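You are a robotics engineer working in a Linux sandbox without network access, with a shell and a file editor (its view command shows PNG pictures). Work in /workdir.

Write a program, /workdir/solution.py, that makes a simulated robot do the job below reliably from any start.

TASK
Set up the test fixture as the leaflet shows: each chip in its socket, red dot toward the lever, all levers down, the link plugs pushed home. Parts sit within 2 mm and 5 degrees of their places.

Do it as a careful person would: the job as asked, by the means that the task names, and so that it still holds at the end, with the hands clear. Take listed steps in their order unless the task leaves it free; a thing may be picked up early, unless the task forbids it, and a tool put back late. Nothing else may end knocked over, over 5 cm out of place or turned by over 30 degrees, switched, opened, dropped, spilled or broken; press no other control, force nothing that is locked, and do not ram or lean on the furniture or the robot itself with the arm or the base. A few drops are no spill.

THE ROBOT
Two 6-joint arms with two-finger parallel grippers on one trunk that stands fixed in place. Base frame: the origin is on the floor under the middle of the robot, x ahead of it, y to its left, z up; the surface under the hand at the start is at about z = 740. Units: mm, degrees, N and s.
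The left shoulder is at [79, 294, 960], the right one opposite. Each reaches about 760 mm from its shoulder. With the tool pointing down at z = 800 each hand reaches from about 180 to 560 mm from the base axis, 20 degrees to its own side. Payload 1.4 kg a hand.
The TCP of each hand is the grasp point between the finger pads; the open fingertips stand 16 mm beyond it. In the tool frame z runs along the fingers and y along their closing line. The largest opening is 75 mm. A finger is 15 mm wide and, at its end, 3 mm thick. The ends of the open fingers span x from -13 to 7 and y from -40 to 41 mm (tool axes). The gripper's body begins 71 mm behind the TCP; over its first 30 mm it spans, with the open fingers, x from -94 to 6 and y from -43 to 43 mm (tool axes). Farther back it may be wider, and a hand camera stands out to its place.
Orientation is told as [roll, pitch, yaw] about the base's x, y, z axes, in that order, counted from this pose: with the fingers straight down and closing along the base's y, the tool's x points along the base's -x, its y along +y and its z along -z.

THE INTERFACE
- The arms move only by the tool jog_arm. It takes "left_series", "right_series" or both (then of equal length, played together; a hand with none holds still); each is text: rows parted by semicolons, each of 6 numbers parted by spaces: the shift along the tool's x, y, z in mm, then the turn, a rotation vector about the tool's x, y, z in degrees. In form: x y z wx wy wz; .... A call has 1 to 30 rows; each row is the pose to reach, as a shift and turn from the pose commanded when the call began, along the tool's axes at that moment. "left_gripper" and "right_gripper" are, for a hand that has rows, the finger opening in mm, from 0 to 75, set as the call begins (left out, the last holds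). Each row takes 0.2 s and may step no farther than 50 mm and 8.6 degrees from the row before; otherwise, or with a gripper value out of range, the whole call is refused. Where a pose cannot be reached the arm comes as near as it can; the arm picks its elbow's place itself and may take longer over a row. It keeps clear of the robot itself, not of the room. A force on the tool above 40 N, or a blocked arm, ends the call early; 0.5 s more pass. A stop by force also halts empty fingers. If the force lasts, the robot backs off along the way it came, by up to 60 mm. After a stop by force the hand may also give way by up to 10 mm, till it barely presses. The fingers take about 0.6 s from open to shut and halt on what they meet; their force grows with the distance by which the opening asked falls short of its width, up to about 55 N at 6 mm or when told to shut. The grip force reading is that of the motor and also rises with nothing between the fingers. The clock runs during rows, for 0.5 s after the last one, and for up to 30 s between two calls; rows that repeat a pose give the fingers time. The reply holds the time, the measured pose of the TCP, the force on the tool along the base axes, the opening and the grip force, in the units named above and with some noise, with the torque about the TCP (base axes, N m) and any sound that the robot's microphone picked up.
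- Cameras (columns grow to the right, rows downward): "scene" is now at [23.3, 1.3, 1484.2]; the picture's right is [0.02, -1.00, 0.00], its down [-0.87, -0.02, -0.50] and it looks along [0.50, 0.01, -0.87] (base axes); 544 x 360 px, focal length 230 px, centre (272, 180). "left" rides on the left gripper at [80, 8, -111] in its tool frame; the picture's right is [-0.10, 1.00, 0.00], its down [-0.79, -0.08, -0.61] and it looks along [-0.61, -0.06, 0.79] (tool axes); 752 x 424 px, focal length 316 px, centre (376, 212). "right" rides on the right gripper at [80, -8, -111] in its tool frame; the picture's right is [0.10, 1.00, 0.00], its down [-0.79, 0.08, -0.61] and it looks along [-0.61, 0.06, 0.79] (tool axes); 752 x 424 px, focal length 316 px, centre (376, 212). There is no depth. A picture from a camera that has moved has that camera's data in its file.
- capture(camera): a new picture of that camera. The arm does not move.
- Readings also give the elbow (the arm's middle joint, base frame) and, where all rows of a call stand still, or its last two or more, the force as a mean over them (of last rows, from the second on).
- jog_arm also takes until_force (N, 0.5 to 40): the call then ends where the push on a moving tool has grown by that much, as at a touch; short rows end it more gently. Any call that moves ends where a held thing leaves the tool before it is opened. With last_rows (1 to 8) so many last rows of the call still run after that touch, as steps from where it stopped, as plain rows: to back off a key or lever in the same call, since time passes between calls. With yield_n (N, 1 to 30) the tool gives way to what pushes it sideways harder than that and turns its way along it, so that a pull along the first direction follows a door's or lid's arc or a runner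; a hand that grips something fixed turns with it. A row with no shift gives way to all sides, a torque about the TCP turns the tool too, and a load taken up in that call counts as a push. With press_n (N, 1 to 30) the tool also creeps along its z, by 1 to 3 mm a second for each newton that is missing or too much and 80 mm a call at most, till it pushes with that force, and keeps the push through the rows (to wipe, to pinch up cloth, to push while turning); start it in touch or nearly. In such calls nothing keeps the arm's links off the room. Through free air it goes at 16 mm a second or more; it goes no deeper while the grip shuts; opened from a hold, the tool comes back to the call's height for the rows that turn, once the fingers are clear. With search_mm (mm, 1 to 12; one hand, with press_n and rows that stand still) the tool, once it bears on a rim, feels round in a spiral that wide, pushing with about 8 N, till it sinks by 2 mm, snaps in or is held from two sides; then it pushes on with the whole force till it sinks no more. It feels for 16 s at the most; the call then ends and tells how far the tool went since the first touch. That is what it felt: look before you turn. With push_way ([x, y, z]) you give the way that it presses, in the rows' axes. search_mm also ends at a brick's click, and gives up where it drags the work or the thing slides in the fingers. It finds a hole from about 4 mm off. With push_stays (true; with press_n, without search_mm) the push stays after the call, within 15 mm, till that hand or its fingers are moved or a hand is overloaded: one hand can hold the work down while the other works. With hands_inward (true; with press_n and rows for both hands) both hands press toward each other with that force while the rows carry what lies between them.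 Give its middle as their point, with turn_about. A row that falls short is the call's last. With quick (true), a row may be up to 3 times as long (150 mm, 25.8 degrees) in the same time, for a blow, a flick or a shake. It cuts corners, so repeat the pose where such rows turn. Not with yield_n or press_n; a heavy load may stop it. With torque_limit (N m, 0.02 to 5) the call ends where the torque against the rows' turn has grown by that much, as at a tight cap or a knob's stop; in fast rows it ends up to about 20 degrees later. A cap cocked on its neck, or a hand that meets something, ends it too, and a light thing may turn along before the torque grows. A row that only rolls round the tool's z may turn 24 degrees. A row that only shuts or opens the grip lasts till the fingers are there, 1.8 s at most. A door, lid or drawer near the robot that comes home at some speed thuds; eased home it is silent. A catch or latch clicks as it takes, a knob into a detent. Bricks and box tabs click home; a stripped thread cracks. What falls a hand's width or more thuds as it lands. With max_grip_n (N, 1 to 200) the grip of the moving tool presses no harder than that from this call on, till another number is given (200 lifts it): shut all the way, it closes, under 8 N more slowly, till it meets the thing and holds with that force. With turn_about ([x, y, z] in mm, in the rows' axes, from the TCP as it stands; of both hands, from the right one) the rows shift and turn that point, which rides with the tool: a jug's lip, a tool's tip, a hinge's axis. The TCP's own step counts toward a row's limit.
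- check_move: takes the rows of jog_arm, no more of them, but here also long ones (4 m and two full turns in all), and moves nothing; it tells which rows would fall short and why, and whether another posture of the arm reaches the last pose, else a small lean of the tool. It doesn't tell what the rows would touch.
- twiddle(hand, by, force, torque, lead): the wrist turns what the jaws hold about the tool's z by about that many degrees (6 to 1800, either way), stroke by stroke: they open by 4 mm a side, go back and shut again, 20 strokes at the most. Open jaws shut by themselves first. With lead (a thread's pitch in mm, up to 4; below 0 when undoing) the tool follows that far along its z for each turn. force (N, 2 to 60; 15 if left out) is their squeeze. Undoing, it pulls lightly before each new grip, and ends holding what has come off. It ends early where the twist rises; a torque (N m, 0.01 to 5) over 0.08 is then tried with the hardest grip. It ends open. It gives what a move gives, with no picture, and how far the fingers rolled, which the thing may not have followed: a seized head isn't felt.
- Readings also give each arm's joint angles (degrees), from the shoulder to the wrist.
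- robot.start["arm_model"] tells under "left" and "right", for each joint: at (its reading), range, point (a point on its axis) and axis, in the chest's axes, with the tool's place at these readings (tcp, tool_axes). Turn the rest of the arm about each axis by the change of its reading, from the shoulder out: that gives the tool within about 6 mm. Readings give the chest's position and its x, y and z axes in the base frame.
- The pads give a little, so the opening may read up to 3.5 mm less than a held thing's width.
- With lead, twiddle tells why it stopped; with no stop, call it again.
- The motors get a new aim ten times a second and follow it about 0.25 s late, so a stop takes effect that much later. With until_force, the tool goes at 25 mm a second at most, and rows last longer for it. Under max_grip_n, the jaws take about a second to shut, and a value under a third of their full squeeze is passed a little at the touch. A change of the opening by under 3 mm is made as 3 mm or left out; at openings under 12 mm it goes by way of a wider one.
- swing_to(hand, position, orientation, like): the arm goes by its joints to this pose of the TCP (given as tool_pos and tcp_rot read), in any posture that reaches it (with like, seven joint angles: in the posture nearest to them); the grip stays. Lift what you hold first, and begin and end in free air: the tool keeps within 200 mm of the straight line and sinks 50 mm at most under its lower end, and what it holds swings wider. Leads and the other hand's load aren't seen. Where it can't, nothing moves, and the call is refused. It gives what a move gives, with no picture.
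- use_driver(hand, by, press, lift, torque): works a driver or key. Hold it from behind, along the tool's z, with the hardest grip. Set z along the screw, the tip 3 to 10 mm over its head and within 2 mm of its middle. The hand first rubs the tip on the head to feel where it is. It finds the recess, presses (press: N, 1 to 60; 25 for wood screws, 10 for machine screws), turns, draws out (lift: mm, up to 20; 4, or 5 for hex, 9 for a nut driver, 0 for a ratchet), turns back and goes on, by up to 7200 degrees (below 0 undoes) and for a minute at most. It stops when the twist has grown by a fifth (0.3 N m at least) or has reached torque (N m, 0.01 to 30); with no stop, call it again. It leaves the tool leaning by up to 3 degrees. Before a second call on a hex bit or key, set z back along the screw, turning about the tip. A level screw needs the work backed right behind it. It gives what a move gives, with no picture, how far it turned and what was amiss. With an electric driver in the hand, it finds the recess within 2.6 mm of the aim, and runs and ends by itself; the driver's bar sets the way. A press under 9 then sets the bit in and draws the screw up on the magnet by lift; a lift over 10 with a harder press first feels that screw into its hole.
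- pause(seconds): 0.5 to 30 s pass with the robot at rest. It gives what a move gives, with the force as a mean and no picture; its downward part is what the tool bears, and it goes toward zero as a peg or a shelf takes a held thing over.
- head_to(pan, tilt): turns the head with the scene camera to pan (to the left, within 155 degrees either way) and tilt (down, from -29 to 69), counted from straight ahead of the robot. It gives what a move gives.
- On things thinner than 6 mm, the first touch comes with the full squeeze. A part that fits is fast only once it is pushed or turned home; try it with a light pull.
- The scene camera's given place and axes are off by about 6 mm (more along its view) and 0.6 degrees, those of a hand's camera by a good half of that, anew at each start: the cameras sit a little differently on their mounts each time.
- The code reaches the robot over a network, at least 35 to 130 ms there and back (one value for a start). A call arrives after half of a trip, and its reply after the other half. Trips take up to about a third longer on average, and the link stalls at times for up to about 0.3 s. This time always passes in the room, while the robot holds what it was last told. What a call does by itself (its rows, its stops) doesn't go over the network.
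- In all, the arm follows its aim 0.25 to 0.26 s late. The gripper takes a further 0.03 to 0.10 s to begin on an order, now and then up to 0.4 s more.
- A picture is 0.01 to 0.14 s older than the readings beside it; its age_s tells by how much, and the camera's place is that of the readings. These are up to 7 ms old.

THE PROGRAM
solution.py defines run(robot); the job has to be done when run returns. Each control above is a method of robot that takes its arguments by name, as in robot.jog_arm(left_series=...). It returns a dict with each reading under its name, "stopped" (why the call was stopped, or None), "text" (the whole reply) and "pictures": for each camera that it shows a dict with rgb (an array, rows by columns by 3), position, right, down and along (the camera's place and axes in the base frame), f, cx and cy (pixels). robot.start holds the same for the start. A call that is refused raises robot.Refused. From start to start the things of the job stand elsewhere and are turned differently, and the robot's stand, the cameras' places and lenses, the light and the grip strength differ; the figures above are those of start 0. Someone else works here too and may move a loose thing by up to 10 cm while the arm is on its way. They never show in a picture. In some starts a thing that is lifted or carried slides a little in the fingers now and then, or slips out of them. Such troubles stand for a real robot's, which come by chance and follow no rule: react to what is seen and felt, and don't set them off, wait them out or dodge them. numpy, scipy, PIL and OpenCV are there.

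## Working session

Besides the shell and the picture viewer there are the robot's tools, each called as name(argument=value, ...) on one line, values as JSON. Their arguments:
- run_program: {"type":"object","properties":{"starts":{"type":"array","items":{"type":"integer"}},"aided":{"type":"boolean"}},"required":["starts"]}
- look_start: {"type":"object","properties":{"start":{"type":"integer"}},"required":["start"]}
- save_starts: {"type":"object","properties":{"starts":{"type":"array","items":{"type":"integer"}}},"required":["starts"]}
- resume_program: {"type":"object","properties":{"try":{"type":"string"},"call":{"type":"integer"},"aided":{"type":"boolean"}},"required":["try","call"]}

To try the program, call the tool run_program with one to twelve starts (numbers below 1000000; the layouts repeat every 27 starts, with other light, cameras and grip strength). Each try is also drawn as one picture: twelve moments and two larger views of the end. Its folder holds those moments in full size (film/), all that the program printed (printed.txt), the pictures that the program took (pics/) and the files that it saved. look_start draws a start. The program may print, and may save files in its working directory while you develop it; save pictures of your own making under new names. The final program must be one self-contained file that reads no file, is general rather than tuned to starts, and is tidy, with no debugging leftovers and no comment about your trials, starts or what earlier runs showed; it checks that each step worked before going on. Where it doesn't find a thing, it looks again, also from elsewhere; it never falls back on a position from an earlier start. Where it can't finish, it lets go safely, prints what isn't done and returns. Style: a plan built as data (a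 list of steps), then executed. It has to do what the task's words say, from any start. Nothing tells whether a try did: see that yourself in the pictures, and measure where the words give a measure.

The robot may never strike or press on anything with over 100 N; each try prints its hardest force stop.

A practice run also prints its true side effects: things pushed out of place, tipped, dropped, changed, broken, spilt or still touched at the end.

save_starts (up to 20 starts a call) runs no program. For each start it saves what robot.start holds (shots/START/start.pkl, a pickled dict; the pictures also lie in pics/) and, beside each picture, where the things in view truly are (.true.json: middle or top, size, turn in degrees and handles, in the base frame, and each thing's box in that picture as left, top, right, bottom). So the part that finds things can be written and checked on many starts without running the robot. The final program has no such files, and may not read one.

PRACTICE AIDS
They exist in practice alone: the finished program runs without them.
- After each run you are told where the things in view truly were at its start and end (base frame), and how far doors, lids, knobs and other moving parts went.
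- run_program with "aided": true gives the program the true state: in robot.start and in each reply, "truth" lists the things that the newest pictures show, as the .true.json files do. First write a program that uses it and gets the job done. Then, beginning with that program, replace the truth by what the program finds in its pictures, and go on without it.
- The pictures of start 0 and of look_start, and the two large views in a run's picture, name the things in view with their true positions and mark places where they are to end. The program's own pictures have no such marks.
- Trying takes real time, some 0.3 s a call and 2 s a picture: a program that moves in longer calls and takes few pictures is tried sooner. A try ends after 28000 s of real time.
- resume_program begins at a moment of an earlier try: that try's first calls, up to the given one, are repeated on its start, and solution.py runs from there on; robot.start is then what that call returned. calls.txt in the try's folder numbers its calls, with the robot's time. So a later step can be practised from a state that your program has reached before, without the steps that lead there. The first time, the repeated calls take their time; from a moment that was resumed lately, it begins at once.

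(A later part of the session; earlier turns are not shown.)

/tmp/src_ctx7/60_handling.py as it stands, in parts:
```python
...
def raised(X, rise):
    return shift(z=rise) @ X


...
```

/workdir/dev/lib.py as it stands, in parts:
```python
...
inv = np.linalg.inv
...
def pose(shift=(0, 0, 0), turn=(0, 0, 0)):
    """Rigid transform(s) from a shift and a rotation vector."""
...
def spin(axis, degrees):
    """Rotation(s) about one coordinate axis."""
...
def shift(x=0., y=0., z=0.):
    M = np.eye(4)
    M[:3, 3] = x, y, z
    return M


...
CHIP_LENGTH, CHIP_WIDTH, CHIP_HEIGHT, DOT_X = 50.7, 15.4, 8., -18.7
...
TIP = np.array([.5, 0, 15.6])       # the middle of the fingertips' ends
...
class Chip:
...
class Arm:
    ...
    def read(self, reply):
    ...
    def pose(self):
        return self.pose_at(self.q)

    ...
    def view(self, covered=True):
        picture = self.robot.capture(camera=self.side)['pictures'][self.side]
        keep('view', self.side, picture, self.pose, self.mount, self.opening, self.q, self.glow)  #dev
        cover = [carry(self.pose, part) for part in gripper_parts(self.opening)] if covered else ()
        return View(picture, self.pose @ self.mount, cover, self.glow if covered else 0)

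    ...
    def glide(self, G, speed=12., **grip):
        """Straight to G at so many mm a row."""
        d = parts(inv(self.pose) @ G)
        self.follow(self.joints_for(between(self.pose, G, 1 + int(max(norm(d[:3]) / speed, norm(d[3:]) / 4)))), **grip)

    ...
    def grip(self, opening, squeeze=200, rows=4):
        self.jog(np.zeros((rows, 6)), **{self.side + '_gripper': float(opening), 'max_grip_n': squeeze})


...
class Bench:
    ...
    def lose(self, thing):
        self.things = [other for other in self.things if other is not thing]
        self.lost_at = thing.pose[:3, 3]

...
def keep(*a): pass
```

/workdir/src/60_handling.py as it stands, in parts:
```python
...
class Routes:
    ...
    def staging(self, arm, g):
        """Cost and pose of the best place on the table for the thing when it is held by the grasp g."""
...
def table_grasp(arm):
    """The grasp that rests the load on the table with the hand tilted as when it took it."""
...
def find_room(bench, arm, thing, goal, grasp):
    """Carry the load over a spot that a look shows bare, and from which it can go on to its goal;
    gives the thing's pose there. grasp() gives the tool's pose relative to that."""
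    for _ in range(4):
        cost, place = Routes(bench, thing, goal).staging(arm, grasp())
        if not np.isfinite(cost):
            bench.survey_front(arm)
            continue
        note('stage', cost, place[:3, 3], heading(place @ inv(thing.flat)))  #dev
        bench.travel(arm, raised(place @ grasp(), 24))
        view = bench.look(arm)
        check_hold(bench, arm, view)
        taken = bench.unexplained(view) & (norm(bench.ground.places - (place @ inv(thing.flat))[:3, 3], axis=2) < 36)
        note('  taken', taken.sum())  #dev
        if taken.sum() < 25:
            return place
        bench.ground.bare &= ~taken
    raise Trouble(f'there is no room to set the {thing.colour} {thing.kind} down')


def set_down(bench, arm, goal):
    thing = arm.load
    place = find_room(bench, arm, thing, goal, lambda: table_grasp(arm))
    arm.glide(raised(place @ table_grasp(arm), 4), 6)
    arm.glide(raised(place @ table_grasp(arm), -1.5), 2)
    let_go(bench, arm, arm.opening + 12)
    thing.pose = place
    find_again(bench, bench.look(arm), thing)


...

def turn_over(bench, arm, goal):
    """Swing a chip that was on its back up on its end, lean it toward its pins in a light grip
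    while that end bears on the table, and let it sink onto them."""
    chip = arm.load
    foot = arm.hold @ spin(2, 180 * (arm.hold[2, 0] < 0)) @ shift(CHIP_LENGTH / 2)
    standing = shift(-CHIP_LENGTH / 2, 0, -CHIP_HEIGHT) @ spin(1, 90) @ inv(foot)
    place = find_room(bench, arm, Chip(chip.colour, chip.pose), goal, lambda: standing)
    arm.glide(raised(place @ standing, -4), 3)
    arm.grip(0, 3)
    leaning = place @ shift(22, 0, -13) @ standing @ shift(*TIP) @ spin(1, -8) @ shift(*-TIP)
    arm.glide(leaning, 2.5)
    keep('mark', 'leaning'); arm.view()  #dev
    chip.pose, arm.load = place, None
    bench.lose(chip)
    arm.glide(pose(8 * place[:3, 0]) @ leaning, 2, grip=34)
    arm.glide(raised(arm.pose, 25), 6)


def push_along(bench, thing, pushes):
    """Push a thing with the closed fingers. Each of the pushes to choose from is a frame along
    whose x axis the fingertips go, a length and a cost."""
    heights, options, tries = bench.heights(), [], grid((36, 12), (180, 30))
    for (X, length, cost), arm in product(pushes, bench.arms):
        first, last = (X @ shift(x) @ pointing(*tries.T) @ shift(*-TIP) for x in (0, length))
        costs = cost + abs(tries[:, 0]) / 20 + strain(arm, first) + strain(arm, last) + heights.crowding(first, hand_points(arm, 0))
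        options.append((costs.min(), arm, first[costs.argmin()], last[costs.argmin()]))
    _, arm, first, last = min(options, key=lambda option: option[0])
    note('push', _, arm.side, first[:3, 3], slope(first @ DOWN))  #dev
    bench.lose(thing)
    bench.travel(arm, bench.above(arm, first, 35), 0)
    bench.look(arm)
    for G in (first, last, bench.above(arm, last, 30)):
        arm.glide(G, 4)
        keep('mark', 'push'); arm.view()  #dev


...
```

View /workdir/v/b.png

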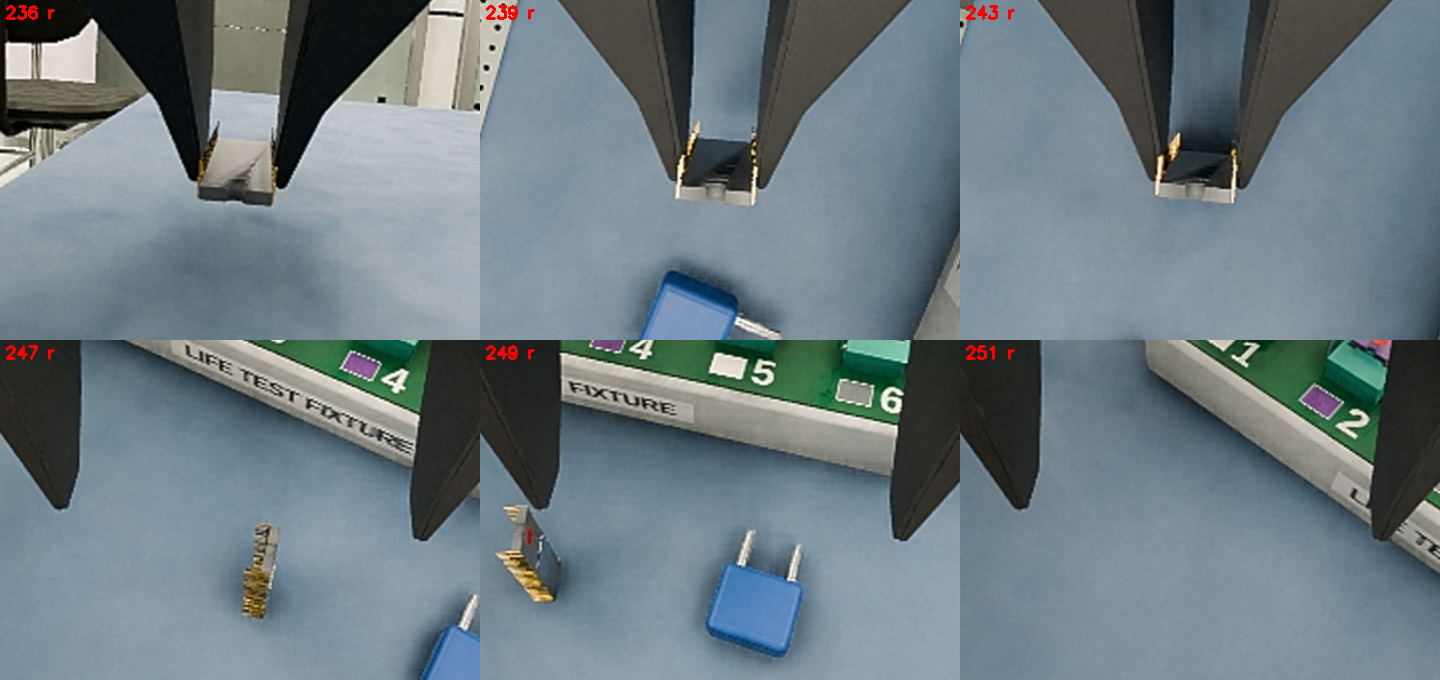

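View /workdir/v/a.png

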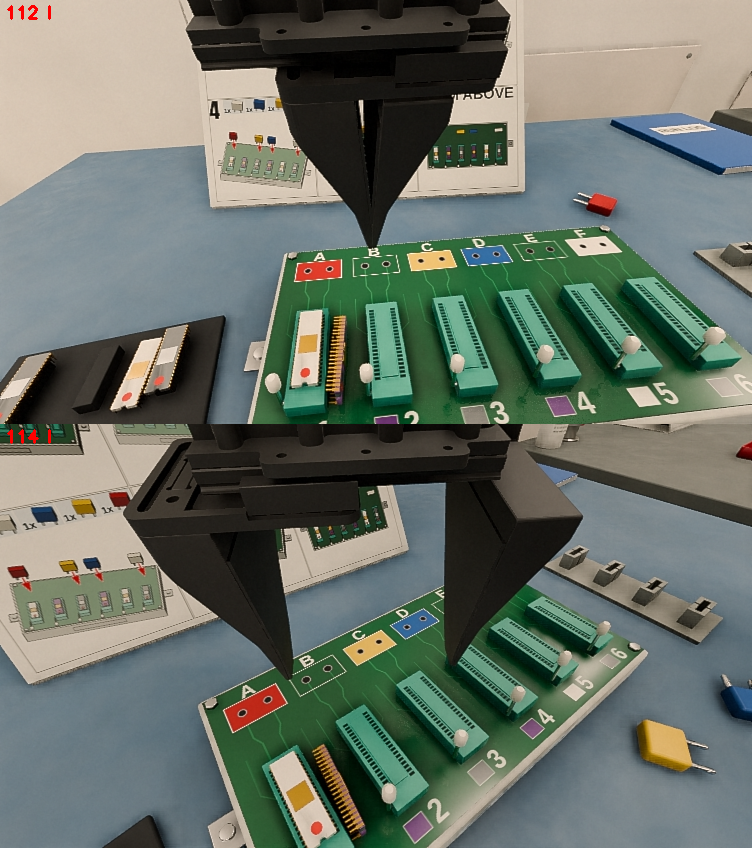

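```bash
cd /workdir && python3 - <<'E'
p='src/60_handling.py'; s=open(p).read()
old=s[s.index("def turn_over(bench"):s.index("def push_along")]
new='''def standing_grasp(arm):
    """The grasp that stands an upturned chip on its farther end, relative to where it is to lie."""
    foot = arm.hold @ spin(2, 180 * (arm.hold[2, 0] < 0)) @ shift(CHIP_LENGTH / 2)
    return shift(-CHIP_LENGTH / 2, 0, -CHIP_HEIGHT) @ spin(1, 90) @ inv(foot)


def turn_over(bench, arm, goal):
    """Swing a chip that was on its back up on its end, lean it toward its pins in a light grip
    while that end bears on the table, and let it sink onto them."""
    chip = arm.load
    place = find_room(bench, arm, Chip(chip.colour, chip.pose), goal, standing_grasp)
    arm.glide(raised(place @ standing_grasp(arm), -4), 3)
    arm.grip(0, 3)
    leaning = place @ shift(25, 0, -14) @ standing_grasp(arm) @ shift(*TIP) @ spin(1, -8) @ shift(*-TIP)
    arm.glide(leaning, 2.5)
    keep('mark', 'leaning'); arm.view()  #dev
    chip.pose, arm.load = place, None
    bench.lose(chip)
    arm.glide(pose(8 * place[:3, 0]) @ leaning, 2, grip=34)
    arm.glide(raised(arm.pose, 25), 6)


'''
s=s.replace(old,new)
s=s.replace("gives the thing's pose there. grasp() gives the tool's pose relative to that.","gives the thing's pose there. grasp(arm) gives the tool's pose relative to that.")
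s=s.replace("staging(arm, grasp())","staging(arm, grasp(arm))").replace("raised(place @ grasp(), 24)","raised(place @ grasp(arm), 24)").replace("goal, lambda: table_grasp(arm))","goal, table_grasp)")
open(p,'w').write(s)
E
python3 build.py; cp -r src /tmp/src_run032; cat src/75_levers.py src/80_plugs.py
```

```text
built 2023 lines
# ---------------------------------------------------------------- levers
# Lever frame: the pivot, z along the lever.

KNOB_OUT, KNOB_RADIUS, KNOB_STRETCH = 22.3, 3.6, 2.4


def lever_at(bench, station, angle):
    return bench.fixture @ shift(-56, STATIONS[station] + 13.5, 7.4) @ spin(1, -angle)


def knob_shape(eye):
    ray = unit(np.array([0, 0, KNOB_OUT]) - eye)
    across, a = unit(np.cross(ray, [0, 0, 1.])), (np.arange(16)[:, None] + .5) * np.pi / 8
    outward = np.cos(a) * across + np.sin(a) * np.cross(ray, across)
    points = KNOB_RADIUS * outward + (KNOB_OUT + KNOB_STRETCH * np.sign(outward[:, 2:])) * [0, 0, 1]
    return np.c_[points, np.cross(outward, ray), np.tile(unit(np.array([1, .3, .6])), (16, 1))]


def lever_angle(bench, view, station):
    """How far a lever has been turned down, or None where the view doesn't show it."""
    angles = np.arange(-2, 96, 1.)
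    poses = lever_at(bench, station, angles)
    outlines = np.array([np.c_[carry(X, rows[:, :3]), rows[:, 3:6] @ X[:3, :3].T, rows[:, 6:]]
                         for X in poses for rows in [knob_shape((inv(X) @ view.camera)[:3, 3])]]).reshape(-1, 9)
    target, inward, weight, _ = trace(view, np.eye(4), outlines, 2)
    miss = ((view.pixels(outlines[:, :3]) - target) * inward).sum(1)
    scores = (weight * np.exp(-miss ** 2) * view.sees(outlines[:, :3])).reshape(len(angles), -1).mean(1)
    note('  lever', station, angles[scores.argmax()], scores.max(), np.sort(scores[abs(angles - angles[scores.argmax()]) > 8])[-1])  #dev
    return angles[scores.argmax()] if scores.max() > .4 else None


KNOB_GRIP = np.array([0, 0, 12.])       # where the knob sits between the pads
KNOB_SQUEEZE = 20       # a harder grip would brake the knob as it turns between them


def at_knob(bench, station, angle, pitch):
    """The grasp of a knob. A hand that leans over the socket comes upright as the lever goes down."""
    knob = carry(lever_at(bench, station, angle), [(0, 0, KNOB_OUT)])[0]
    return level(*knob, heading(bench.fixture)) @ spin(1, min(pitch, 50 - angle / 2)) @ DOWN @ shift(*-KNOB_GRIP)


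def knob_pull(bench, station, angle):
    """This direction trails the knob's way, so that the pull eases as the lever turns and the springy arm cannot slam it down."""
    return -lever_at(bench, station, angle - 15)[:3, 0]


def lever_cost(bench, station, angle, force, arm, pitch):
    """How ill an arm and a pitch suit a lever: by the reach, the nearness of the body and the load on the wrist."""
    angles = np.linspace(angle, 90, 4)
    poses = np.array([at_knob(bench, station, a, pitch) for a in angles])
    postures = arm.joints_for(poses)
    give = np.array([arm.give(q, force * knob_pull(bench, station, a), KNOB_GRIP) for q, a in zip(postures, angles)])
    return (strain(arm, poses).max() + abs(pitch + 15) / 15 + arm.parked
            + max(0, -body_room(postures + give).min()) / 4 + max(0, abs(give[0]).max() - 24) / 2)


def turn_lever(bench, arm, station, angle, pitch, force):
    """Bear on the gripped knob, harder whenever it sticks; gives the last angle and force."""
    at_stop = 0
    with suppress(Trouble):
        while at_stop < 3 and force < 34 and arm.opening > 3:
            arm.lean(at_knob(bench, station, angle, pitch), force * knob_pull(bench, station, angle), KNOB_GRIP, 2)
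            view = bench.look(arm, True)
            knob = carry(inv(lever_at(bench, station, 0)) @ arm.pose, [KNOB_GRIP])[0]
            now = np.degrees(np.arctan2(-knob[0], knob[2]))
            note('  turn', force, now, knob, arm.force, view.placed)  #dev
            force += 2 * (now < angle + 4)
            at_stop += now > 87
            angle = float(np.clip(now, angle, 90))
    return angle, force


def close_lever(bench, station):
    """Take a lever by its knob and turn it, till a look shows it down."""
    angle, force = 0., 5.
    for enough in (89, 89, 88, 87, 87, 86, 86, 86):
        if angle < 85:
            arm, pitch = min(((arm, pitch) for arm in bench.arms for pitch in range(20, -46, -5)),
                             key=lambda option: lever_cost(bench, station, angle, max(force, 18), *option))
        with suppress(Trouble):
            bench.travel(arm, raised(at_knob(bench, station, angle, pitch), 24 + 20 * angle / 90), 18)
            seen = lever_angle(bench, bench.look(arm), station)
            if seen is not None and seen >= enough:
                bench.levers_down.add(station)
                return
            angle = angle if seen is None else np.clip(seen, 0, 90)
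            G = at_knob(bench, station, angle, pitch)
            arm.glide(G, 6)
            bench.look(arm)
            arm.settle(G, within=.8, tries=3)
            arm.grip(0, KNOB_SQUEEZE if angle < 78 else 200, 6)
            note('  knob', arm.side, pitch, arm.opening)  #dev
            angle, force = turn_lever(bench, arm, station, angle, pitch, max(5, force - 2))
        let_off(bench, arm, 15)
    raise Trouble(f'lever {station + 1} does not stay down')
# ---------------------------------------------------------------- plugs
# A hand that holds a plug upright has its camera level with the board and the jack out of sight,
# so the pins feel for their holes. The wrist is too weak at that tilt to push the plug home.

PIN_TIPS = shift(z=-PIN_LENGTH)


def jack_of(bench, station):
    return bench.fixture @ shift(JACK_X, STATIONS[station])


def pins_depth(arm, jack):
    """How far the tips of the held plug's pins are below the board's top."""
    return -(inv(jack) @ arm.pose @ arm.hold @ PIN_TIPS)[2, 3]


def bear_down(arm, X, force, rub=np.zeros((0, 3))):
    """Press on the held plug, whose pins' tips are at X."""
    arm.lean(X @ inv(arm.hold @ PIN_TIPS), np.array([0, 0, -force]), carry(arm.hold, [(0, 0, -8)])[0], 4, rub @ X[:3, :3].T)


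def spiral(first, last):
    radii = np.arange(first, last, .15)
    return radii[:, None] * np.c_[np.cos(6 * radii), .7 * np.sin(6 * radii), 0 * radii]


def plug_gap(bench, arm, plug, G):
    """How far a plug that stands in its jack is from home, seen from over the grasp G; None if it is not there."""
    jack = jack_of(bench, plug.home)
    for rise in (28, 45, 70):
        bench.travel(arm, bench.above(arm, G, rise), 42)
        view = bench.look(arm)
        fit = max((Fit([view], unhidden(bench, plug, X), X, (.3, .8, 2, 1, 1.5, 1), X @ PIN_TIPS, reaches=(2.5, 2, 2))
                   for X in (raised(jack, gap) for gap in np.arange(0, 13, 1.5))), key=lambda fit: fit.share * fit.count)
        note('  gap', fit.share, fit.count, parts(inv(jack) @ fit.pose), view.placed)  #dev
        if view.placed and fit.share > .6 and fit.count > 25:
            plug.pose = fit.pose
            return (inv(jack) @ fit.pose)[2, 3]
    return None


def push_home(bench, plug):
    """Take a plug that stands in its jack with a steep hand, and bear on it harder and harder till it snaps."""
    options = [(arm, jack_of(bench, plug.home) @ shift(z=17) @ pointing(pitch) @ shift(*-PAD), abs(pitch + 20) / 6)
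               for arm in bench.arms for pitch in range(-20, -41, -5)]
    arm, G, _ = min(options, key=lambda option: strain(*option[:2]) + option[2] + option[0].parked)
    gap, snapped = plug_gap(bench, arm, plug, G), False
    for strongest in (28, 32, 36, 36):
        if gap is None:
            return snapped
        with suppress(Trouble):
            arm.glide(raised(G, gap), 5)
            bench.look(arm)
            arm.settle(raised(G, gap), within=1, tries=3)
            arm.grip(0, 200, 6)
            for force in range(12, strongest + 1, 4):
                arm.lean(G, np.array([0, 0, -force]), PAD, 2)
                note('  push', force, parts(inv(G) @ arm.pose), arm.force, arm.heard, arm.opening)  #dev
                if 'snap' in arm.heard:
                    snapped = True
                    arm.lean(G, np.array([0, 0, -min(force + 10, 34)]), PAD, 3)
                    break
        let_off(bench, arm, 42)
        gap = plug_gap(bench, arm, plug, G)
        if gap is not None and gap < .8:
            return True
    return snapped


def insert_plug(bench, arm, station):
    """Rub the pins over the board in a widening spiral till they sink into their holes, let go and push."""
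    plug, jack = arm.load, jack_of(bench, station)
    aim = jack @ shift(1.5)
    bench.travel(arm, raised(aim, 16) @ inv(arm.hold @ PIN_TIPS))
    check_hold(bench, arm, bench.look(arm))
    arm.glide(raised(aim, 3) @ inv(arm.hold @ PIN_TIPS), 5)
    check_hold(bench, arm, bench.look(arm))
    note('  hover', parts(inv(jack) @ arm.pose @ arm.hold @ PIN_TIPS))  #dev
    for radius in (1, 2.8, 4.6, 6.4):
        bear_down(arm, aim, 6, spiral(radius, radius + 1.8))
        note('  rubbed', parts(inv(jack) @ arm.pose @ arm.hold @ PIN_TIPS), arm.force)  #dev
        if pins_depth(arm, jack) > 4.2:
            bear_down(arm, raised(jack, -8), 8)
            break
    arm.relax(3)
    note('  relaxed', parts(inv(jack) @ arm.pose @ arm.hold @ PIN_TIPS), arm.force)  #dev
    if pins_depth(arm, jack) < 4.5:
        arm.glide(raised(arm.pose, 18), 4)
        return False
    let_go(bench, arm, 42)
    plug.pose, plug.home = raised(jack, 7), station
    if not push_home(bench, plug):
        bench.lose(plug)
        raise Trouble(f'the {plug.colour} plug is not home in its jack')
    return True


def put_plug(bench, station, colour):
    bring(bench, Plug, colour, jack_of(bench, station), lambda arm: insert_plug(bench, arm, station))
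```

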